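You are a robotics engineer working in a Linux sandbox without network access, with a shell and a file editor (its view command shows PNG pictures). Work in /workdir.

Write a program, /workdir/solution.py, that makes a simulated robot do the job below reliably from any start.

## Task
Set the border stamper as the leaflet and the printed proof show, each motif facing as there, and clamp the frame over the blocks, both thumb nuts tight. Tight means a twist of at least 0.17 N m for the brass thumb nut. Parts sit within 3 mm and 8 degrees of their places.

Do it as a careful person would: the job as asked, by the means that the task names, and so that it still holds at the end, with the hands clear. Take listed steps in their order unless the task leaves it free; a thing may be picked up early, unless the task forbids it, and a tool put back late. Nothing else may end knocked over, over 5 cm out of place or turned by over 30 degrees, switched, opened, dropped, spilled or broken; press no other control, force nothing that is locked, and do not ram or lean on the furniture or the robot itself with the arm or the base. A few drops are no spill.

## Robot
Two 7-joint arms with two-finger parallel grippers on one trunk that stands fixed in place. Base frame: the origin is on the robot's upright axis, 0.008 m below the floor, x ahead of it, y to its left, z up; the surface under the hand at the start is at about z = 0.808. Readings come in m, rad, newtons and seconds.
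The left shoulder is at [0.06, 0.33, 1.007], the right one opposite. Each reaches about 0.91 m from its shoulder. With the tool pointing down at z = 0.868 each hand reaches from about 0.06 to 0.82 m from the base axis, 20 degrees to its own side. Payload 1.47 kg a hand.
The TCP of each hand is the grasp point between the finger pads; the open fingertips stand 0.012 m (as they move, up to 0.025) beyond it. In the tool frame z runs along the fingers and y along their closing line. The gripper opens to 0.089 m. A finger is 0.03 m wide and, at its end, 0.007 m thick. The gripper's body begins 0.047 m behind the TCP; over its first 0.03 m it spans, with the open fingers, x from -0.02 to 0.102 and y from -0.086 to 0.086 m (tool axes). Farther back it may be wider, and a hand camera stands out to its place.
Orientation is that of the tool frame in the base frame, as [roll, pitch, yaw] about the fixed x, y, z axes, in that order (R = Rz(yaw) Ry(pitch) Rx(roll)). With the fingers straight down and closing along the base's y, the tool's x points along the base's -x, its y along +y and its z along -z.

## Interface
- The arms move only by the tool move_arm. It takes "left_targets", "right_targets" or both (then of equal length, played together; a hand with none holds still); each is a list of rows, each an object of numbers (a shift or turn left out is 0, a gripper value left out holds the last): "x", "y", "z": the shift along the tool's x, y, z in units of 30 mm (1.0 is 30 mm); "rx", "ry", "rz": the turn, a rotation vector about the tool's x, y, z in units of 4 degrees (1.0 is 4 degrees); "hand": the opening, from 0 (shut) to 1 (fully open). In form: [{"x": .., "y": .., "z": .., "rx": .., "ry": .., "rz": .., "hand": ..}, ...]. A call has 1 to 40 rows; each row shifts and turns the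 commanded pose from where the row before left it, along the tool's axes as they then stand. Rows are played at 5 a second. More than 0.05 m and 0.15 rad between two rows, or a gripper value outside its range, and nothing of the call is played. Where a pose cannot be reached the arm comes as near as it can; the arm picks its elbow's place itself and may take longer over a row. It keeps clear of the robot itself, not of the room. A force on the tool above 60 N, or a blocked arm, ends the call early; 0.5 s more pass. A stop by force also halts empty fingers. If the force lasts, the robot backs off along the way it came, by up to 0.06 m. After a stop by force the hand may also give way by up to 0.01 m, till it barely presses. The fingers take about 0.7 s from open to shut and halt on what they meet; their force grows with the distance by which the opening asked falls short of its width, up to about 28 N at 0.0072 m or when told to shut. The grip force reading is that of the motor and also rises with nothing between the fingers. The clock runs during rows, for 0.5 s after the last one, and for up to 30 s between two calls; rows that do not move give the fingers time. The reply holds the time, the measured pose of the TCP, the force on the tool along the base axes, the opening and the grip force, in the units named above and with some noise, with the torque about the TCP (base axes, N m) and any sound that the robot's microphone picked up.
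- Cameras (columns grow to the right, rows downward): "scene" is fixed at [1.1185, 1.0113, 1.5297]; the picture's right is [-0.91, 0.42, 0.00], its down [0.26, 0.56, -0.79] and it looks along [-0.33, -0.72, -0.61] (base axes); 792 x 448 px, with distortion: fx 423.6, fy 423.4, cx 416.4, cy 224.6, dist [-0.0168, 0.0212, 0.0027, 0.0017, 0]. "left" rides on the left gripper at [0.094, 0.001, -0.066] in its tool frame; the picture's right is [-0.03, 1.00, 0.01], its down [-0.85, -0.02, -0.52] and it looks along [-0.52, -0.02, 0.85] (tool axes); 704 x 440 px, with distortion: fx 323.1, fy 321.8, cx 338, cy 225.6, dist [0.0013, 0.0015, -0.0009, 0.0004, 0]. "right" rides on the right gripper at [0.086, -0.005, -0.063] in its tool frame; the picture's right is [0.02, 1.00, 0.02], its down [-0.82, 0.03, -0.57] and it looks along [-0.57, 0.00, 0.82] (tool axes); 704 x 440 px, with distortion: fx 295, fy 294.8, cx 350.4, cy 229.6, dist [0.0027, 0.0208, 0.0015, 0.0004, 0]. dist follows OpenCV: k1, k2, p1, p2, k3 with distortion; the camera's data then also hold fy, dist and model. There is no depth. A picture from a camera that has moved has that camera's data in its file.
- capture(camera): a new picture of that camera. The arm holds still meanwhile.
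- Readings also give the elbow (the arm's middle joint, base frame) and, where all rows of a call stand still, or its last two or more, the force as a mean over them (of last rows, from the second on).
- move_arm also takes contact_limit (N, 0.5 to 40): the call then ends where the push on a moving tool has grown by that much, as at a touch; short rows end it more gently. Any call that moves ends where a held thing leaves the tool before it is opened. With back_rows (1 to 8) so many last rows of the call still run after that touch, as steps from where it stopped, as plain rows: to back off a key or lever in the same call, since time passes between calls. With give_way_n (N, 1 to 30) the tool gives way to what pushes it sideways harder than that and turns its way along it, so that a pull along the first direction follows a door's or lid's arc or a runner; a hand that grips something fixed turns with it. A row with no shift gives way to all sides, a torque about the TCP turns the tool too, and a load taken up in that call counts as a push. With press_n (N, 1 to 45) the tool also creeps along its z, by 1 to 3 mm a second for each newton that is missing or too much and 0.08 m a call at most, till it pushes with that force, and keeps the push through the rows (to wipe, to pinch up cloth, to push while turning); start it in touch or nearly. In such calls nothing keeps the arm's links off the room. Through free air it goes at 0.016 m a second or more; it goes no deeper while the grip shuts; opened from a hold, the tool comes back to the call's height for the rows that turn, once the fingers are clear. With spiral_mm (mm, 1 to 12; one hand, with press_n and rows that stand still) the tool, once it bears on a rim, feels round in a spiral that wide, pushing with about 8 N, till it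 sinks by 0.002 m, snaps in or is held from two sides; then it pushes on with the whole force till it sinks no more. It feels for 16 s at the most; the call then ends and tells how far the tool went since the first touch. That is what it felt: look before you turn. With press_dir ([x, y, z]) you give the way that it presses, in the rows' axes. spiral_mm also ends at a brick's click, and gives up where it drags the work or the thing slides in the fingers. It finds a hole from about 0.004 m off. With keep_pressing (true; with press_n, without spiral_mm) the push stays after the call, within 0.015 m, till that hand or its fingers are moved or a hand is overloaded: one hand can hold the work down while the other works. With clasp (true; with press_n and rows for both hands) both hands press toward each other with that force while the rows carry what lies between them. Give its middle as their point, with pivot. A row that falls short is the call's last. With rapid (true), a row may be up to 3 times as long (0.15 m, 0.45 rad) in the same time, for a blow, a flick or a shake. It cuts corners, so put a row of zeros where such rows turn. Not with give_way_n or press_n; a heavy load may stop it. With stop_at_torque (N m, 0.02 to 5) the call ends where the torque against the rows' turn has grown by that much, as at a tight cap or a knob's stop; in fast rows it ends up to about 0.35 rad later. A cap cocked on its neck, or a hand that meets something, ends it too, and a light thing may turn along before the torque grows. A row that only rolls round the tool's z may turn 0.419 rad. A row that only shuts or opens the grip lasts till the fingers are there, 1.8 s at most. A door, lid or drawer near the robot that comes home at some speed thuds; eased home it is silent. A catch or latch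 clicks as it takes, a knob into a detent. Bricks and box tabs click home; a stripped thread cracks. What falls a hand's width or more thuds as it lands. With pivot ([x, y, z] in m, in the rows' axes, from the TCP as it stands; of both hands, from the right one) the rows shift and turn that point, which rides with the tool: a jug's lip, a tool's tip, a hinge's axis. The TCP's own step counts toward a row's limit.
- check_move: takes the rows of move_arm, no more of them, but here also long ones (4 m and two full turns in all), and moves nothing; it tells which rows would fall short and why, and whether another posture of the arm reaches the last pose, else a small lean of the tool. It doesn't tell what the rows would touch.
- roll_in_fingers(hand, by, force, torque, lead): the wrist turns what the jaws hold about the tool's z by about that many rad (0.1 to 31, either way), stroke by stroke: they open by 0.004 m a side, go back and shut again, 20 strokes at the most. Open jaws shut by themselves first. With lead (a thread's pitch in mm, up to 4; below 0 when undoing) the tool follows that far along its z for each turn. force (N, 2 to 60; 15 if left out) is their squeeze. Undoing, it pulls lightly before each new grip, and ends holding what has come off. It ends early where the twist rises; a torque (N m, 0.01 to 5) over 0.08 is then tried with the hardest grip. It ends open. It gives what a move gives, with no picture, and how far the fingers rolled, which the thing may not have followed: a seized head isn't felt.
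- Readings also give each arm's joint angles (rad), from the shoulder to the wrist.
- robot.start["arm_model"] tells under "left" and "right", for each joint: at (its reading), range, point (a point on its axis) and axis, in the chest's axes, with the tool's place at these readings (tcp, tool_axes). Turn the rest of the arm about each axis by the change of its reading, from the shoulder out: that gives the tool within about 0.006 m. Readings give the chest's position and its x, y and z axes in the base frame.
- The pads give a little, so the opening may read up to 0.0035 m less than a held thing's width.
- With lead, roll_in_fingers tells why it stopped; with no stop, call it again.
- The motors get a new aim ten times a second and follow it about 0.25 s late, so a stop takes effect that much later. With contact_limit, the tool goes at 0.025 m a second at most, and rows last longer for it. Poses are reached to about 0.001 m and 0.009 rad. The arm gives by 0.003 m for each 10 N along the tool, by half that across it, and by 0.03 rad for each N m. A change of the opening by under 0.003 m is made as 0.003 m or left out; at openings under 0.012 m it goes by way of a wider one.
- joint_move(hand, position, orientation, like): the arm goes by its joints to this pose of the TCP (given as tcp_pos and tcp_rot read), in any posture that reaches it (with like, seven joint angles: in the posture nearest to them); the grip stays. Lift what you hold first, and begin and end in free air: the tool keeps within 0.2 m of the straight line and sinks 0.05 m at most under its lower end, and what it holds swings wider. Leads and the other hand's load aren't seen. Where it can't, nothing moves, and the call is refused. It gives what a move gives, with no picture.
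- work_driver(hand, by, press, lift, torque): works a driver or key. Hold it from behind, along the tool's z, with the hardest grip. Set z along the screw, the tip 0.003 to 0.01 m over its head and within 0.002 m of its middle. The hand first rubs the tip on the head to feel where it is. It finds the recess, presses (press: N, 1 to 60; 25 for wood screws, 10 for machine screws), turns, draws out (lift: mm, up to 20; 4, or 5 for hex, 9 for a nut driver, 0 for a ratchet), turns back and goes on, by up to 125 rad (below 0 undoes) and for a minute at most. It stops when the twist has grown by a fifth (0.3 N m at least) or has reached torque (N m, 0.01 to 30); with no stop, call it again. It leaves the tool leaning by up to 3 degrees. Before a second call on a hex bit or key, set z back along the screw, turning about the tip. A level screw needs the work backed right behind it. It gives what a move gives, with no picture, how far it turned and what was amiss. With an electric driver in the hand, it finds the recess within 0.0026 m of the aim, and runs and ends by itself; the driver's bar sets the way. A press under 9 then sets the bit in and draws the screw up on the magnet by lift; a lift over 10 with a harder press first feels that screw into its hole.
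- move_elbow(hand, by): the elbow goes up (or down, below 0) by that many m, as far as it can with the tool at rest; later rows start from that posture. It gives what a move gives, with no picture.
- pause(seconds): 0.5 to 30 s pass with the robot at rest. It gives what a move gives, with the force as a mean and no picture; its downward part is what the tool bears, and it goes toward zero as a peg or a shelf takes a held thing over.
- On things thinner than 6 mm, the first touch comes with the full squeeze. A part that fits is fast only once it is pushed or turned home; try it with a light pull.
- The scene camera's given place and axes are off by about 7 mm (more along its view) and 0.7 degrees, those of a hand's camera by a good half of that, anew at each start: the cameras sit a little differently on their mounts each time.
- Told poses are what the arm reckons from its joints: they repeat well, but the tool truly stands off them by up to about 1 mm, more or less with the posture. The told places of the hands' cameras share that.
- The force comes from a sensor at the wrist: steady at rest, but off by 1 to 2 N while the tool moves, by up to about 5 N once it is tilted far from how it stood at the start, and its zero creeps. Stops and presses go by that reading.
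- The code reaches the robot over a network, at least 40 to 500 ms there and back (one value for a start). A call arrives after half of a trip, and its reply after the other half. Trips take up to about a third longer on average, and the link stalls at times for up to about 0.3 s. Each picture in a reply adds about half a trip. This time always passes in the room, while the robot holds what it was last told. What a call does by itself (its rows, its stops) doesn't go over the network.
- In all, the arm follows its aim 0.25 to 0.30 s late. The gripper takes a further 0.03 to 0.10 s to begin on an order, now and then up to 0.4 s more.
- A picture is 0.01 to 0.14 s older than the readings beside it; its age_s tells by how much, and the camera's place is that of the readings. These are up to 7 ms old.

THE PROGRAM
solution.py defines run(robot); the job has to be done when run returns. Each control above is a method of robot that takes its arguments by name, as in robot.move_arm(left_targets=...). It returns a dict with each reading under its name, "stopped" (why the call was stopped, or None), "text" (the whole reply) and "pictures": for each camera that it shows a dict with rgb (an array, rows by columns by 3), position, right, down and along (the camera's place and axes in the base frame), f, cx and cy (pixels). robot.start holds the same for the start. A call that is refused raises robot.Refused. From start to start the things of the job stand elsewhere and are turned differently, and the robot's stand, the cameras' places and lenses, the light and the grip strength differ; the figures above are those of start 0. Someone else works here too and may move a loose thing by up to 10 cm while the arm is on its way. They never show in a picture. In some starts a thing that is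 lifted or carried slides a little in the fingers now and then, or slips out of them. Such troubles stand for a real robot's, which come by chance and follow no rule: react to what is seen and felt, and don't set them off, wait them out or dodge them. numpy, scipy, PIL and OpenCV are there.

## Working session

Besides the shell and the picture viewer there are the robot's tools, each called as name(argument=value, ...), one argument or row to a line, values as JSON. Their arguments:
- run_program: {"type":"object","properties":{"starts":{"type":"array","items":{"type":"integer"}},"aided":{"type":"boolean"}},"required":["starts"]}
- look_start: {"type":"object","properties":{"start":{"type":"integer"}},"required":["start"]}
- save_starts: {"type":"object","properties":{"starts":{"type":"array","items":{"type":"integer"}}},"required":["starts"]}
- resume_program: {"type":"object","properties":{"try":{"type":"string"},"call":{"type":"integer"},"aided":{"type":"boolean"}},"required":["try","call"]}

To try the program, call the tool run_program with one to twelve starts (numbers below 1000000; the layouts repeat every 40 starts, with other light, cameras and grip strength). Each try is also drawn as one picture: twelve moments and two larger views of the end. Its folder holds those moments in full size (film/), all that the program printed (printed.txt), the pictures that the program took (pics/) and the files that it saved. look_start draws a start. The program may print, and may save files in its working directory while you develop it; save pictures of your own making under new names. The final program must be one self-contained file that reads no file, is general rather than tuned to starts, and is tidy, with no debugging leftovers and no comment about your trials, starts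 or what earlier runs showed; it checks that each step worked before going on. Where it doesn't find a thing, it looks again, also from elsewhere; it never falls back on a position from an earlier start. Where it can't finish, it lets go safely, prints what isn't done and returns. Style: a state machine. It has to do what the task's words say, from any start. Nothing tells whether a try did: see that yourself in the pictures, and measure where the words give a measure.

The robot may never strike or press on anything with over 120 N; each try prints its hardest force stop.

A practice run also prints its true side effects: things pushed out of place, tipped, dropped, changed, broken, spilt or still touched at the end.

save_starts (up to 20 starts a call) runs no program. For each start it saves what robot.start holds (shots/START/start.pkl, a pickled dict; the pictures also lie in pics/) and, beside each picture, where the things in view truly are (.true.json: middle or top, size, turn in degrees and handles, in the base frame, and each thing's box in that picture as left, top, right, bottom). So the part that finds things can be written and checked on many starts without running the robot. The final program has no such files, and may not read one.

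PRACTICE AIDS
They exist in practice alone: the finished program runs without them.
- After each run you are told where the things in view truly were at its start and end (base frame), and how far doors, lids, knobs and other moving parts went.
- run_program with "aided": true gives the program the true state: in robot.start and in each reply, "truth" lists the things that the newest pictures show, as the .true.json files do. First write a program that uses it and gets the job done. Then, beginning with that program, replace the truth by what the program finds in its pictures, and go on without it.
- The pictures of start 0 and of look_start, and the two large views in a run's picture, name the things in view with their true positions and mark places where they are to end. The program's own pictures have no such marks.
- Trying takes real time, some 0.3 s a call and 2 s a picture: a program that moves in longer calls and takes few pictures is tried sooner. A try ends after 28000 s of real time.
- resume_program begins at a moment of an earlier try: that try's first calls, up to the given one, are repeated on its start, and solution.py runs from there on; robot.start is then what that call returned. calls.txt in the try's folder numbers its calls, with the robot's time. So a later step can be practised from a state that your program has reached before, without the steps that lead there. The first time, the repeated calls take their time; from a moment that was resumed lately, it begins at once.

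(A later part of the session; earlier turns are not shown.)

```bash
cd /workdir && ls && ls runs | tail -12 && wc -l src/* && cat src/10_base* src/20_shapes*
```

```text
dev
pics
runs
shots
solution.py
src
src_bak1
src_bak2
start0
view
026_start4
027_start1
027_start11
027_start25
027_start4
028_start11
029_start11
030_start11
031_start1
031_start2
031_start25
031_start4
   178 src/10_base.py
   185 src/20_shapes.py
   174 src/30_view.py
   232 src/40_find.py
   255 src/50_hand.py
    96 src/60_bench.py
   279 src/70_plan.py
   398 src/80_work.py
   264 src/90_job.py
  2061 total
"""Sets the border stamper after its printed proof and clamps it with frame and thumb nuts.

Lengths are in metres and angles in radians; a pose is a 4 x 4 matrix in the base frame.
The file runs from geometry over seeing, moving and planning to the state machine, Job.
"""
import collections
import contextlib
import enum
import functools
import itertools
from dataclasses import dataclass, replace

import cv2
import numpy as np
from scipy import ndimage
from scipy.spatial import cKDTree
from scipy.spatial.transform import Rotation

MM = 0.001
DEG = np.pi / 180
X, Y, Z = np.eye(3)


# ---------------------------------------------------------------- geometry

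def unit(v):
    return v / np.maximum(np.linalg.norm(v, axis=-1, keepdims=True), 1e-12)


def dot(a, b):
    return (a * b).sum(-1)


def wrap(angle):
    return (angle + np.pi) % (2 * np.pi) - np.pi


def shift(x=0.0, y=0.0, z=0.0):
    pose = np.eye(4)
    pose[:3, 3] = x, y, z
    return pose


def turn(vector):
    pose = np.eye(4)
    pose[:3, :3] = cv2.Rodrigues(np.array(vector, float))[0]
    return pose


def flat_pose(position, yaw):
    return shift(*position) @ turn(Z * yaw)


def inv(pose):
    return np.linalg.inv(pose)


def apply(pose, points):
    """Points through one pose, or through each pose of a stack."""
    moved = np.asarray(points) @ np.swapaxes(pose[..., :3, :3], -1, -2)
    return moved + (pose[:3, 3] if pose.ndim == 2 else pose[..., None, :3, 3])


def place_of(pose):
    return pose[..., :3, 3]


def yaw_of(pose):
    return np.arctan2(pose[..., 1, 0], pose[..., 0, 0])


def tilt_of(pose):
    return np.arccos(np.clip(pose[..., 2, 2], -1, 1))


def turn_of(pose):
    return Rotation.from_matrix(pose[:3, :3]).as_rotvec()


def gap(a, b):
    """Distance and angle between two poses."""
    step = inv(a) @ b
    return np.linalg.norm(place_of(step)), np.linalg.norm(turn_of(step))


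def swing(a, b):
    """Rotation vector of the shortest turn from direction a to direction b."""
    axis = np.cross(a, b)
    if np.linalg.norm(axis) < 1e-9:
        return np.zeros(3) if a @ b > 0 else np.pi * unit(np.cross(a, np.roll(a, 1) + X))
    return unit(axis) * np.arctan2(np.linalg.norm(axis), a @ b)


def lifted(pose, by):
    return shift(z=by) @ pose


def at_height(pose, z):
    return shift(z=z - pose[2, 3]) @ pose


def levelled(pose):
    return flat_pose(place_of(pose), yaw_of(pose))


def grid(*axes):
    return np.stack(np.meshgrid(*axes, indexing="ij"), -1).reshape(-1, len(axes))


def blocked(points, rays, normals, offsets):
    """Which of the segments from the points along the rays pass through a convex solid."""
    rate = rays @ normals.T + 1e-12
    reach = (offsets - 0.2 * MM - points @ normals.T) / rate
    return np.where(rate < 0, reach, 0).max(-1) < np.where(rate > 0, reach, 1).min(-1)


@dataclass
class Box:
    """A box between two corners, given in the axes of a pose."""
    pose: np.ndarray
    low: np.ndarray
    high: np.ndarray

    @classmethod
    def slab(cls, length, width, bottom, top, x=0.0, y=0.0):
        return cls(np.eye(4), np.array([x - length / 2, y - width / 2, bottom]),
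                   np.array([x + length / 2, y + width / 2, top]))

    def at(self, pose):
        return Box(pose @ self.pose, self.low, self.high)

    def centre(self):
        return apply(self.pose, (self.low + self.high) / 2)

    def corners(self):
        return apply(self.pose, grid(*zip(self.low, self.high)))

    def distance(self, points, axes=3):
        """Signed distance of points; with two axes, that from the box's outline."""
        local = apply(inv(self.pose), points)
        out = np.maximum(self.low - local, local - self.high)[..., :axes]
        return np.linalg.norm(np.maximum(out, 0), axis=-1) + np.minimum(out.max(-1), 0)

    def hides(self, points, eye):
        points, eye = apply(inv(self.pose), points), apply(inv(self.pose), eye)
        return blocked(points, eye - points, np.r_[np.eye(3), -np.eye(3)], np.r_[self.high, -self.low])


def clearance(ours, theirs):
    """The least gap between two lists of boxes, along their separating axes; below 0 where they overlap."""
    (centres, axes, halves), (others, other_axes, other_halves) = (
        map(np.array, zip(*[(box.centre, box.pose[:3, :3].T, (box.high - box.low) / 2) for box in boxes]))
        for boxes in (ours, theirs))
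    a, b = np.broadcast_arrays(axes[:, None], other_axes[None])
    crossed = np.cross(a[:, :, :, None], b[:, :, None]).reshape(*a.shape[:2], 9, 3)
    ways = np.swapaxes(np.concatenate([a, b, unit(crossed)], 2), 2, 3)
    apart = abs((others[None] - centres[:, None])[:, :, None] @ ways)
    spans = halves[:, None, None] @ abs(a @ ways) + other_halves[None, :, None] @ abs(b @ ways)
    return (apart - spans).max(-1).min()


def placed(boxes, pose):
    return [box.at(pose) for box in boxes]


class Setback(Exception):
    """A step did not work out; the job looks at the table anew and goes on from there."""


class Shortfall(Setback):
    """An arm could not go all the way."""


class Stuck(Exception):
    """The job cannot be finished."""


# ---------------------------------------------------------------- the things of the job

def circle(radius, x=0.0, y=0.0, count=24):
    angles = np.linspace(0, 2 * np.pi, count, endpoint=False)
    return np.c_[np.cos(angles), np.sin(angles)] * radius / np.cos(np.pi / count) + (x, y)


def rectangle(length, width, x=0.0, y=0.0):
    return np.array([(1, 1), (-1, 1), (-1, -1), (1, -1)]) * (length / 2, width / 2) + (x, y)


def raised(outline, z):
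    return np.c_[outline, np.full(len(outline), z)]


class Shape:
    """The edges by which a thing is seen, and the solids that it is made of."""
    SIGHTS = unit(grid(*[np.arange(-6.0, 7)] * 3))

    def __init__(self, kind, spacing, middle=0.0):
        self.kind, self.spacing, self.middle = kind, spacing, Z * middle
        self.points, self.ways, self.bulges = np.zeros((3, 0, 3))
        self.solids, self.boxes = [], []

    def line(self, path, bulge=(0, 0, 0)):
        """An edge; with a bulge, a line that shows only as the side of a round body."""
        steps = np.diff(path, axis=0)
        ends = np.cumsum(np.linalg.norm(steps, axis=1))
        count = max(int(round(ends[-1] / self.spacing)), 1)
        along = (np.arange(count) + 0.5) * ends[-1] / count
        leg = np.searchsorted(ends, along)
        ways = unit(steps)[leg]
        self.points = np.r_[self.points, np.asarray(path)[leg + 1] - ways * (ends[leg] - along)[:, None]]
        self.ways = np.r_[self.ways, ways]
        self.bulges = np.r_[self.bulges, np.tile(bulge, (count, 1))]
        return self

    def rim(self, outline, z):
        ring = raised(np.r_[outline, outline[:1]], z)
        for path in zip(ring, ring[1:]) if len(outline) == 4 else [ring]:
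            self.line(path)
        return self

    def solid(self, outline, bottom, top):
        normals = np.cross(unit(raised(np.roll(outline, -1, 0) - outline, 0)), Z)
        self.solids.append((np.r_[normals, [Z, -Z]], np.r_[dot(normals, raised(outline, 0)), top, -bottom]))
        self.boxes.append(Box(np.eye(4), np.r_[outline.min(0), bottom], np.r_[outline.max(0), top]))
        return self

    def surround(self, outer, inner, bottom, top):
        """Four solids that fill the space between two rectangles."""
        (x, y), (length, width) = np.add(outer, inner) / 4, np.subtract(outer, inner) / 2
        for side in (-1, 1):
            self.solid(rectangle(outer[0], width, y=side * y), bottom, top)
            self.solid(rectangle(length, outer[1], x=side * x), bottom, top)
        return self

    def walls(self, outline, bottom, top):
        for corner in outline:
            bulge = np.r_[unit(corner - outline.mean(0)), 0] * (len(outline) > 4)
            self.line([np.r_[corner, bottom], np.r_[corner, top]], bulge)
        return self.rim(outline, bottom).rim(outline, top)

    def prism(self, outline, bottom, top):
        return self.walls(outline, bottom, top).solid(outline, bottom, top)

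    def _sight_table(self):
        seen = abs(self.SIGHTS @ self.ways.T) < 0.95
        seen &= abs(unit(self.SIGHTS * (1, 1, 0)) @ self.bulges.T) < 0.131
        for solid in self.solids:
            seen &= ~np.array([blocked(self.points, sight, *solid) for sight in self.SIGHTS])
        return seen

    def shown(self, rays):
        """Which edge samples the thing itself leaves in sight along the rays."""
        index = (np.rint(unit(rays) * 6).astype(int) + 6) @ (169, 13, 1)
        return self._sight_table[index, np.arange(len(self.points))]


BED_LENGTH, BED_WIDTH, BED_TOP = 350 * MM, 56 * MM, 15 * MM
POCKETS, POCKET_FLOOR = np.arange(-4, 5) * 30 * MM, 10.5 * MM
STUDS, STUD_TOP = (-158 * MM, 158 * MM), 35 * MM
FLANGE, FLANGE_TOP, BODY, BODY_TOP, BLOCK_TOP = 26 * MM, 5 * MM, 20 * MM, 20.5 * MM, 23 * MM
FRAME_LENGTH, FRAME_WIDTH, FRAME_TOP, WINDOW = 346 * MM, 42 * MM, 8 * MM, (265 * MM, 23 * MM)
NUT, COLLAR_TOP, NUT_TOP = 25 * MM, 5 * MM, 14.5 * MM
BOARD_TOP, REST_TOP = 8 * MM, 16 * MM
PROOF_LENGTH, PROOF_WIDTH = 350 * MM, 105 * MM
CUP_TOP = 95 * MM
TABLE_HEIGHT = 0.8    # roughly; the bed tells the true one


def motif_outlines():
    t = np.linspace(0, 2 * np.pi, 72, endpoint=False)
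    heart = np.c_[16 * np.sin(t) ** 3, 13 * np.cos(t) - 5 * np.cos(2 * t) - 2 * np.cos(3 * t) - np.cos(4 * t) + 2.5]
    off = (t + np.pi / 4) % (np.pi / 2) - np.pi / 4
    petals = 5.3 * np.cos(off) + np.sqrt(3.9 ** 2 - (5.3 * np.sin(off)) ** 2)
    half_leaf = np.array([(8.8, 0.1), (0.4, 5), (-1.9, 5.7), (-3.9, 4.7), (-4.8, 2.8), (-4.3, 1), (-9, 1)])
    return {"heart": heart * (0.54, 0.57) * MM,
            "flower": np.c_[np.cos(t), np.sin(t)] * petals[:, None] * MM,
            "leaf": np.r_[half_leaf, half_leaf[::-1] * (1, -1)] * MM,
            "diamond": np.array([(5.1, 0), (0, 9.2), (-5.1, 0), (0, -9.2)]) * MM}


def block_shape(kind):
    shape = Shape(kind, 2.5 * MM, 11 * MM).prism(rectangle(FLANGE, FLANGE), 0, FLANGE_TOP)
    return shape.prism(rectangle(BODY, BODY), FLANGE_TOP, BODY_TOP).rim(MOTIFS[kind], BLOCK_TOP)


def nut_shape():
    shape = Shape("nut", 2 * MM, 9 * MM).prism(circle(7 * MM), 0, COLLAR_TOP).prism(circle(NUT / 2), COLLAR_TOP, NUT_TOP)
    return shape.rim(circle(3.5 * MM), NUT_TOP).rim(circle(3.5 * MM), 0)


def bed_shape():
    shape = Shape("bed", 6 * MM, BED_TOP).walls(rectangle(BED_LENGTH, BED_WIDTH), 2 * MM, BED_TOP)
    shape.solid(rectangle(BED_LENGTH, BED_WIDTH), 2 * MM, POCKET_FLOOR)
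    for x in POCKETS:
        shape.rim(rectangle(28 * MM, 28 * MM, x), BED_TOP)
    for x in STUDS:
        shape.prism(circle(3 * MM, x), BED_TOP, STUD_TOP - 2 * MM)
    return shape.surround((BED_LENGTH, BED_WIDTH), (268 * MM, 28 * MM), 2 * MM, BED_TOP)


def frame_shape():
    shape = Shape("frame", 5 * MM, FRAME_TOP).walls(rectangle(FRAME_LENGTH, FRAME_WIDTH), 0, FRAME_TOP)
    shape.walls(rectangle(*WINDOW), 0, FRAME_TOP)
    for x in STUDS:
        shape.rim(circle(3.5 * MM, x), FRAME_TOP)
    return shape.surround((FRAME_LENGTH, FRAME_WIDTH), WINDOW, 0, FRAME_TOP)


MOTIFS = motif_outlines()
SHAPES = {shape.kind: shape for shape in [*map(block_shape, MOTIFS), nut_shape(), bed_shape(), frame_shape()]}
SYMMETRY = {"heart": 1, "leaf": 1, "diamond": 2, "flower": 4, "frame": 2, "nut": 12}
HUES = {"heart": (-60, 22), "diamond": (22, 75), "leaf": (75, 180), "flower": (180, 280)}
FAINT_FIT, LEAST_FIT, GOOD_FIT = 0.33, 0.46, 0.6
UPRIGHT = 7 * DEG


def like_poses(kind, pose):
    """The poses in which a thing of that kind looks the same."""
    return [pose @ turn(Z * 2 * np.pi * k / SYMMETRY[kind]) for k in range(SYMMETRY[kind])]


@dataclass(eq=False)
class Thing:
    kind: str
    pose: np.ndarray
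    fit: float = 1.0

    @property
    def shape(self):
        return SHAPES[self.kind]

    @property
    def middle(self):
        return apply(self.pose, self.shape.middle)

    @property
    def points(self):
        return apply(self.pose, self.shape.points)

    @property
    def boxes(self):
        return placed(self.shape.boxes, self.pose)


class Stamper:
    """The bed and the parts that are mounted on it, as one shape."""
    kind, middle = "bed", SHAPES["bed"].middle

    def __init__(self, parts):
        self.things = [Thing("bed", np.eye(4)), *parts]
        self.boxes = [box for thing in self.things for box in thing.boxes]
        self.points = np.concatenate([thing.points for thing in self.things])
        self.ways = np.concatenate([thing.shape.ways @ thing.pose[:3, :3].T for thing in self.things])

    def shown(self, rays):
        shares = np.split(rays, np.cumsum([len(thing.points) for thing in self.things]), -2)
        seen = np.concatenate([thing.shape.shown(own @ thing.pose[:3, :3]) for thing, own in zip(self.things, shares)], -1)
        eye = self.points[0] + rays.reshape(-1, 3)[0]
        return seen & ~np.any([box.hides(self.points, eye) for box in self.boxes], 0)
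```

```bash
cd /workdir && cat src/30_view* src/40_find*
```

```text
# ---------------------------------------------------------------- pictures, and fitting shapes to them

def blur(image, sigma):
    return cv2.GaussianBlur(image, (0, 0), sigma)


class View:
    """A picture, freed of distortion, with the pose of its camera and the fingers that stand in it."""

    def __init__(self, picture, camera, fingers=()):
        self.camera, self.fingers = camera, list(fingers)
        self.focal, self.centre = np.array([picture["f"], picture["fy"]]), np.array([picture["cx"], picture["cy"]])
        lens = np.r_[np.c_[np.diag(self.focal), self.centre], [Z]]
        size = picture["rgb"].shape[1::-1]
        source = cv2.initUndistortRectifyMap(lens, np.array(picture["dist"]), None, lens, size, cv2.CV_32FC2)[0]
        self.image = cv2.remap(np.float32(picture["rgb"]) / 255, source, None, cv2.INTER_CUBIC,
                               borderMode=cv2.BORDER_REPLICATE).clip(0, 1)
        self.framed = np.float32(((source > 3) & (source < np.subtract(size, 4))).all(-1))
        self.free = self.framed.copy()
        for box in self.fingers:
            outline = cv2.convexHull(np.int32(self.project(box.corners())))
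            cv2.fillConvexPoly(self.free, outline, 0)
            cv2.polylines(self.free, [outline], True, 0, 7)
        self.field = edge_field(self.image)
        self._blurred = {0: self.field}

    def project(self, points):
        local = apply(inv(self.camera), points)
        return local[..., :2] / np.maximum(local[..., 2:], 0.005) * self.focal + self.centre

    def ground(self, pixels, z):
        """The points at height z that the pixels show."""
        rays = raised((np.atleast_2d(pixels) - self.centre) / self.focal, 1) @ self.camera[:3, :3].T
        return place_of(self.camera) + rays * (z - self.camera[2, 3]) / np.minimum(rays[:, 2:], -1e-3)

    @staticmethod
    def sample(layer, pixels):
        spots = np.float32(pixels).clip(-9, 9999).reshape(len(np.atleast_2d(pixels)), -1, 2)
        return cv2.remap(layer, spots, None, cv2.INTER_LINEAR).reshape(pixels.shape[:-1] + layer.shape[2:])

    def shows(self, points, hiders=()):
        """Which points are in the picture and behind neither the fingers nor the other boxes."""
        seen = self.sample(self.framed, self.project(points)) > 0.9
        for box in self.fingers + list(hiders):
            seen &= ~box.hides(points, place_of(self.camera))
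        return seen

    def edges(self, shape, poses):
        """Pixels and normals of a shape's edge samples, and which of them the shape leaves in sight."""
        local = inv(self.camera) @ poses
        points, ways = apply(local, shape.points), shape.ways @ np.swapaxes(local[..., :3, :3], -1, -2)
        flat = points[..., :2] / np.maximum(points[..., 2:], 0.005)
        normals = unit(ways[..., :2] - flat * ways[..., 2:])[..., ::-1] * (1, -1)
        return flat * self.focal + self.centre, normals, shape.shown(-points @ local[..., :3, :3])

    def agreement(self, pixels, normals, sigma=0):
        """From 1 where the picture has an edge with that normal to -1 where it has one across it."""
        if sigma not in self._blurred:
            self._blurred[sigma] = blur(self.field, sigma)
        return dot(self.sample(self._blurred[sigma], pixels), doubled(normals))


def doubled(normals):
    """Directions by twice their angle, so that opposite ones are the same."""
    x, y = normals[..., 0], normals[..., 1]
    return np.stack([x * x - y * y, 2 * x * y], -1)


def channels(image):
    """Brightness and two colour differences, which are weighted up."""
    return image @ np.float32([[0.33, 0.33, 0.33], [1, -1, 0], [0.5, 0.5, -1]]).T


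def edge_field(image):
    """The doubled normal of the edge at each pixel, as long as the edge stands out from those around."""
    down, across = np.gradient(blur(channels(np.sqrt(image + 0.03)), 0.7), axis=(0, 1))
    strength = (across ** 2 + down ** 2).sum(-1)
    around = 0.5 * strength + blur(strength, 2.0) + 0.006 ** 2
    return doubled(np.stack([across, down], -1)).sum(2) / around[..., None]


def score(shape, poses, views, sigma=0, hiders=()):
    """How well the pictures bear out the shape's edges, at one pose or at each of a stack of nearby ones."""
    total, count = 0.0, 1e-6
    points = apply(poses.reshape(-1, 4, 4)[0], shape.points)
    for view in views:
        pixels, normals, seen = view.edges(shape, poses)
        seen = seen & view.shows(points, hiders)
        total = total + (view.agreement(pixels, normals, sigma) * seen).sum(-1)
        count = count + seen.sum(-1)
    return total / np.sqrt(count)


def likeness(shape, pose, views, hiders=()):
    """Correlation of the shape's edges with all edges within its outline; 0 if too little of it shows."""
    sums, share = np.full(3, 1e-9), 0.0
    for view in views:
        pixels, normals, seen = view.edges(shape, pose)
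        shown = view.shows(apply(pose, shape.points), hiders)
        if (seen & shown).sum() < 0.1 * seen.sum():
            continue
        inside, outline = np.zeros(view.free.shape, np.uint8), cv2.convexHull(np.int32(pixels[seen & shown] + 0.5))
        cv2.polylines(cv2.fillConvexPoly(inside, outline, 1), [outline], True, 1, 3)
        rows, columns = np.nonzero(inside)
        spots = np.c_[columns, rows]
        nearest = np.flatnonzero(seen)[cKDTree(pixels[seen]).query(spots)[1]]
        drawn = doubled(normals[nearest]) * np.exp(-dot(spots - pixels[nearest], normals[nearest]) ** 2 / 4)[:, None]
        drawn, found = drawn[shown[nearest]], view.field[rows, columns][shown[nearest]]
        sums += (drawn * found).sum(), (drawn ** 2).sum(), (found ** 2).sum()
        share += (seen & shown).sum() / seen.sum()
    return sums[0] / np.sqrt(sums[1] * max(sums[2], 0.5 * sums[1])) * min(share / 0.2, 1)


def nudged(poses, steps, middle):
    """Poses shifted along their own axes and turned about a point of theirs, by six numbers each."""
    steps = np.atleast_2d(steps)
    moves = np.tile(np.eye(4), (len(steps), 1, 1))
    moves[:, :3, :3] = Rotation.from_rotvec(steps[:, 3:]).as_matrix()
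    moves[:, :3, 3] = steps[:, :3] + middle - moves[:, :3, :3] @ middle
    return poses @ moves


def search(shape, seeds, views, spread, hiders=(), sigmas=(3, 2, 2, 1.4, 1, 1, 0, 0)):
    """The best pose near the seeds, by keeping the best of ever finer random steps."""
    chance = np.random.default_rng(0)
    poses = np.array(seeds).reshape(-1, 4, 4)
    for level, sigma in enumerate(sigmas):
        parents = poses[np.arange(max(300, 2 * len(poses))) % len(poses)]
        steps = chance.normal(size=(len(parents), 6)) * spread * 0.68 ** level
        poses = np.r_[poses, nudged(parents, steps, shape.middle)]
        poses = poses[np.argsort(-score(shape, poses, views, sigma, hiders))[:40 // (level + 1)]]
    return poses[0]


def edge_offsets(view, pixels, normals, reach):
    """How far along its normal the nearest clear edge lies from each pixel, and how clear it is."""
    steps = np.arange(-reach - 1, reach + 1.1, 0.5)
    spots = pixels[:, None] + steps[:, None] * normals[:, None]
    along = normals[:, None, ::-1] * (1, -1)
    profile = channels(sum(view.sample(view.image, spots + side * along) for side in (-1, 0, 1)) / 3)
    slope = np.linalg.norm(ndimage.gaussian_filter1d(profile, 1.0, axis=1, order=1, mode="nearest"), axis=-1)
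    before, here, after = slope[:, :-2], slope[:, 1:-1], slope[:, 2:]
    merit = np.sqrt(here) * (here >= np.maximum(before, after)) * np.exp(-(steps[1:-1] / reach) ** 2)
    best = np.arange(len(pixels)), merit.argmax(1)
    fine = (after - before)[best] / np.maximum((2 * here - before - after)[best], 1e-9) / 4
    offsets = steps[1:-1][best[1]] + fine.clip(-0.5, 0.5)
    clear = view.agreement(pixels + offsets[:, None] * normals, normals).clip(0, 1)
    return offsets, clear ** 2 * (merit[best] > 0)


def refine(shape, expected, views, spread, hiders=()):
    """Draws the shape's edges onto those in the pictures; spread tells how far it may be off the expected pose."""
    pose, trust = expected, 1 / np.maximum(spread, 1e-6) ** 2
    for reach in (3, 2.5, 2, 1.5, 1.5, 1.5):
        off = shift(*-shape.middle) @ inv(expected) @ pose @ shift(*shape.middle)
        matrix, pull = np.diag(trust), -trust * np.r_[place_of(off), turn_of(off)]
        probes = apply(nudged(pose, np.eye(6) * 1e-5, shape.middle), shape.points)
        for view in views:
            pixels, normals, seen = view.edges(shape, pose)
            seen &= view.shows(probes[0], hiders)
            if seen.any():
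                offsets, weights = edge_offsets(view, pixels[seen], normals[seen], reach)
                slopes = dot(view.project(probes[:, seen]) - pixels[seen], normals[seen]) / 1e-5
                weighted = slopes * weights / (1 + (2 * offsets / reach) ** 2)
                matrix, pull = matrix + weighted @ slopes.T, pull + weighted @ offsets
        pose = nudged(pose, np.linalg.solve(matrix, pull), shape.middle)[0]
    return pose


def leeway(across=0.0, up=0.0, tilt=0.0, spin=0.0):
    """How far a pose may be off, in millimetres and degrees."""
    return np.array([across * MM, across * MM, up * MM, tilt * DEG, tilt * DEG, spin * DEG])


# ---------------------------------------------------------------- finding the things

class Plan:
    """A level rectangle round a pose, cut into cells, on which the pictures are laid out as seen from above."""

    def __init__(self, pose, length, width, cell):
        self.pose, self.cell = pose, cell
        self.xs, self.ys = (np.arange(-size / 2, size / 2, cell) for size in (length, width))
        self.points = apply(pose, np.stack(np.meshgrid(self.xs, self.ys, [0.0]), -1)[:, :, 0])

    def of(self, view):
        pixels = view.project(self.points)
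        return view.sample(view.image, pixels), cv2.erode(view.sample(view.free, pixels), np.ones((5, 5)))

    def mean(self, views, measure=lambda image: image):
        """A measure of the laid-out pictures, averaged over those that show each cell."""
        total, count = 0.0, 1e-6
        for view in views:
            image, seen = self.of(view)
            total, count = total + np.atleast_3d(measure(image)) * seen[..., None], count + seen[..., None]
        return np.float32(total / count).squeeze()

    def cells(self, points):
        return (apply(inv(self.pose), points)[..., :2] - (self.xs[0], self.ys[0])) / self.cell


def hue_of(image):
    """Hue in degrees, from -60 on, saturation and brightness."""
    hue, saturation, value = np.moveaxis(cv2.cvtColor(np.float32(image).reshape(-1, 1, 3), cv2.COLOR_RGB2HSV)
                                         .reshape(image.shape), -1, 0)
    return (hue + 60) % 360 - 60, saturation, value


def correlate(field, stencil):
    return sum(cv2.filter2D(field[..., k], -1, stencil[..., k], borderType=cv2.BORDER_CONSTANT) for k in (0, 1))


def ring(radius, width):
    """The edge field of a blurred circle, measured in cells."""
    reach = int(radius + 2.3 * width)
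    offsets = np.stack(np.meshgrid(*[np.arange(-reach, reach + 1.0)] * 2), -1)
    weights = np.exp(-((np.linalg.norm(offsets, axis=-1) - radius) / width) ** 2)
    return doubled(unit(offsets)) * weights[..., None] / weights.sum()


def roundness(image):
    """How much each cell of a millimetre plan is ringed by edges, as the middle of a part is."""
    return correlate(edge_field(image), ring(13, 4))


def oddness(image):
    """How far each cell's colour differs from what lies round it in every direction, on a millimetre plan."""
    tint = blur(channels(image)[..., 1:] / np.sqrt(image.max(-1, keepdims=True) + 0.05), 2.5)
    least = np.full(image.shape[:2], 0.2 ** 2, np.float32)
    for way in circle(1, count=16):
        changes = [tint - np.roll(tint, np.int32(way * reach), (0, 1)) for reach in (22, 31, 40)]
        least = np.minimum(least, np.max([change[..., 0] ** 2 + change[..., 1] ** 2 for change in changes], 0))
    return blur(np.sqrt(least), 5)


def peaks(values, apart, least):
    """Rows and columns of the local maxima, the highest first."""
    found = np.argwhere((values == ndimage.maximum_filter(values, apart)) & (values > least))
    return [tuple(cell) for cell in found[np.argsort(-values[tuple(found.T)])]]


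def kinds_by_colour(colours):
    """The kinds of part that have these colours; the wood round them is itself reddish or yellowish."""
    hue, saturation, _ = hue_of(colours.reshape(-1, 3))
    for kind in ("leaf", "flower"):
        if np.mean((saturation > 0.15) & (hue > HUES[kind][0]) & (hue < HUES[kind][1])) > 0.25:
            return [kind]
    hue = np.median(hue[saturation >= np.median(saturation)])
    return ["heart"] * int(hue < 28) + ["diamond", "nut"] * int(hue > 20)


def quarter_turns(pose):
    return [pose @ turn(Z * k * np.pi / 2) for k in range(4)]


def best(things):
    return max(things, key=lambda thing: thing.fit)


def fitted(shape, pose, views, spread, hiders=()):
    """The thing drawn onto the pictures; a nut on its side is allowed for its knurl, which its shape lacks."""
    pose = refine(shape, pose, views, spread, hiders)
    knurl = 0.2 * np.sin(tilt_of(pose)) * (shape.kind == "nut")
    return Thing(shape.kind, pose, likeness(shape, pose, views, hiders) * (1 + knurl))


def locate(shape, seeds, views, spread, hiders=()):
    """The thing of that shape that fits best near the seeds."""
    pose = search(shape, seeds, views, spread, hiders)
    poses = quarter_turns(pose) if shape.kind in MOTIFS else [pose]
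    return best(fitted(shape, pose, views, spread, hiders) for pose in poses)


def standing_parts(spot, kinds, views, level, hiders):
    """The best fit of each kind standing at a spot, on a surface at that level or a board's height off it."""
    seeds = [flat_pose((*spot[:2], level + z), yaw) for z, yaw in grid((-BOARD_TOP, 0, BOARD_TOP), np.arange(24) * 15 * DEG)]
    for kind in kinds:
        part = locate(SHAPES[kind], seeds, views, leeway(4, 2, 2, 6), hiders)
        yield fitted(part.shape, part.pose, views, leeway(3, 3, 10, 10), hiders)


def lying_parts(spot, kinds, views, hiders):
    """The best fits of each kind leaning, lying and upside down at a spot."""
    for kind, tilts in itertools.product(kinds, ((15, 30), (42, 56), (80, 100), (135, 180))):
        seeds = [shift(*spot) @ turn(Z * way) @ turn(Y * tilt) @ turn(Z * spin) @ shift(*-SHAPES[kind].middle)
                 for tilt, way, spin in grid(tilts, np.arange(0, 360, 20), (0, 120, 240)) * DEG]
        yield locate(SHAPES[kind], seeds, views, leeway(3, 3, 10, 10), hiders)


def credible(part, views, level, hiders):
    """Whether a part fits the views, is in sight, and lies neither in the air nor inside something."""
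    buried = np.any([box.distance(part.points) < -2 * MM for box in hiders], 0)
    height = part.points[:, 2].min() - level(part.points).min()
    return (part.fit > LEAST_FIT and -6 * MM < height < 50 * MM and buried.mean() < 0.1
            and any(view.shows(part.middle[None], hiders)[0] for view in views))


def views_of(spot, views):
    """Up to three views that show all of a part at the spot; none unless they see it from different sides."""
    chosen = []
    for view in sorted(views, key=lambda view: np.linalg.norm(view.project(spot) - view.centre)):
        apart = all(unit(place_of(view.camera) - spot) @ unit(place_of(other.camera) - spot) < 0.97 for other in chosen)
        if apart and view.shows(spot + raised(circle(14 * MM, count=6), 0)).all():
            chosen.append(view)
    return chosen[:3] if len(chosen) > 1 else []


def find_parts(views, centre, size, level, hiders):
    """The blocks and nuts in a square of the table round a pose; level tells the height of the surface at a spot."""
    plan = Plan(centre @ shift(z=18 * MM), size + 0.08, size + 0.08, MM)
    odd = plan.mean(views, oddness)
    parts = []
    for cell in peaks(blur(plan.mean(views, roundness).clip(0, None), 2) + odd, 21, 0.1):
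        spot = plan.points[cell]
        showing = odd[cell] > 0.045 and abs(apply(inv(centre), spot)).max() < size / 2 and views_of(spot, views)
        if not showing or any(np.linalg.norm(spot - part.middle) < 22 * MM for part in parts):
            continue
        patch = spot + raised(grid(*[np.arange(-9, 10) * MM] * 2), 0)
        kinds = kinds_by_colour(np.array([view.sample(view.image, view.project(patch)) for view in showing]))
        sound = functools.partial(credible, views=showing, level=level, hiders=hiders)
        found = list(filter(sound, standing_parts(spot, kinds, showing, level(spot), hiders)))
        if odd[cell] > 0.06 and not any(part.fit > GOOD_FIT and tilt_of(part.pose) < UPRIGHT for part in found):
            found += filter(sound, lying_parts(spot, kinds, showing, hiders))
        if found and all(np.linalg.norm(best(found).middle - other.middle) > 18 * MM for other in parts):
            parts.append(grounded(best(found), showing, level, hiders))
    return parts


def grounded(part, views, level, hiders):
    """A part that stands upright, fitted again as standing on the surface under it; a tilted nut, with its y level."""
    floor = level(part.middle)
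    if tilt_of(part.pose) > UPRIGHT or abs(part.pose[2, 3] - floor) > 4.5 * MM:
        spin = np.arctan2(part.pose[2, 1], part.pose[2, 0]) * (part.kind == "nut")
        return Thing(part.kind, part.pose @ turn(Z * spin), part.fit)
    sight = np.mean([unit(place_of(view.camera) - part.middle) for view in views], 0)
    pose = shift(*sight * (floor - part.pose[2, 3]) / sight[2]) @ levelled(part.pose)
    return Thing(part.kind, refine(part.shape, pose, views, leeway(3, 0, 0, 5), hiders), part.fit)


def find_cup(views, centre):
    """The foot of the glass cup near a pose on the table, told by its rim; None if there is none."""
    plan = Plan(centre @ shift(z=CUP_TOP), 0.36, 0.44, 1.5 * MM)
    rims = correlate(plan.mean(views, edge_field), ring(34.5 * MM / plan.cell, 1.6))
    return next((plan.points[cell] - CUP_TOP * Z for cell in peaks(rims, 41, 0.3)), None)


def find_long(shape, views, centre, length, width, spread):
    """The bed or the frame, with its top in a rectangle round a pose and turned from it by up to a right angle."""
    plan = Plan(centre, length, width, 2 * MM)
    on_top = (abs((shape.points - shape.middle) @ Z) < 0.1 * MM) & shape.shown(Z - shape.points)
    field = blur(plan.mean(views[:1], edge_field), 1.0)
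    yaws, responses = np.arange(-90, 90, 2) * DEG, []
    for yaw in yaws:
        stencil = np.zeros((185, 185, 2), np.float32)
        columns, rows, _ = np.rint(apply(turn(Z * yaw), shape.points[on_top]) / plan.cell + 92).astype(int).T
        np.add.at(stencil, (rows, columns), -doubled(apply(turn(Z * yaw), shape.ways[on_top])))
        responses.append(correlate(field, stencil))
    turns = yaws[np.argmax(responses, 0)] + yaw_of(centre)
    return best([locate(shape, flat_pose(plan.points[cell] - shape.middle, turns[cell]), views, spread)
                 for cell in peaks(np.max(responses, 0), 9, 0)[:4]] or [Thing(shape.kind, centre, 0)])


def find_board(views, guess, least, most):
    """A light board near a pose on the table, between two sizes: its box, and how clear its outline is."""
    plan = Plan(guess @ shift(z=BOARD_TOP), most[0] + 0.25, most[1] + 0.25, MM)
    light = plan.mean(views, lambda image: np.log(image[..., 2] + 0.1))
    along = np.linspace(-0.47, 0.47, 16)
    rim = np.concatenate([(0.5 + 1j * along) * 1j ** side for side in range(4)])
    outward = np.repeat(1j ** np.arange(4), len(along))
    chance, trials = np.random.default_rng(0), np.r_[0, 0, 0, np.add(least, most) / 2][None]
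    for level in range(10):
        steps = chance.normal(size=(2000, 5)) * (0.04, 0.04, 0.12, 0.02, 0.02) * 0.62 ** level
        trials = np.resize(trials, steps.shape) + steps
        trials[:, 3:] = trials[:, 3:].clip(least, most)
        x, y, yaw, length, width = trials.T[..., None]
        reach = max(10 * MM * 0.75 ** level, 2 * MM)
        inner, outer = (x + 1j * y + np.exp(1j * yaw) * (rim.real * length + 1j * rim.imag * width + outward * off)
                        for off in (-reach, reach))
        inner, outer = (View.sample(light, np.dstack([spot.real - plan.xs[0], spot.imag - plan.ys[0]]) / MM)
                        for spot in (inner, outer))
        contrast = (np.tanh((inner - outer) / 0.4) * (inner * outer != 0)).mean(1)
        trials = trials[np.argsort(-contrast)[:30 // (level + 1)]]
    x, y, yaw, length, width = trials[0]
    return Box.slab(length, width, 0, BOARD_TOP).at(guess @ flat_pose((x, y, 0), yaw)), contrast.max()


def read_proof(views, proof):
    """The printed row, from its left end: each motif's kind, and by how many quarter turns it is turned."""
    plan = Plan(proof.pose @ shift(z=BOARD_TOP), PROOF_LENGTH, PROOF_WIDTH + 20 * MM, 0.5 * MM)
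    image = plan.mean(views)
    image = (image / np.percentile(image, 80, axis=(0, 1))).clip(0, 1)
    ink, found = np.float32(np.ptp(image, axis=-1)), []
    for (kind, outline), quarters, size in itertools.product(MOTIFS.items(), range(4), (1.2, 1.3, 1.4)):
        corners = apply(turn(Z * quarters * np.pi / 2), raised(outline, 0))[:, :2] * size / plan.cell + 30
        stencil = cv2.fillPoly(np.zeros((61, 61), np.float32), [np.int32(corners * 16)], 1, shift=4)
        match = cv2.matchTemplate(ink, blur(stencil, 1.5), cv2.TM_CCOEFF_NORMED)
        for row, column in peaks(match, 31, 0.82):
            hue, saturation, _ = hue_of(image[row:row + 61, column:column + 61][stencil > 0].mean(0))
            if saturation > 0.1 and HUES[kind][0] < hue < HUES[kind][1]:
                found.append((match[row, column], plan.xs[column + 30], kind, quarters))
    row = []
    for _, x, kind, quarters in sorted(found, reverse=True):
        if all(abs(x - other[0]) > 18 * MM for other in row):
            row.append((x, kind, quarters))
    return [(kind, quarters) for _, kind, quarters in sorted(row)]
```

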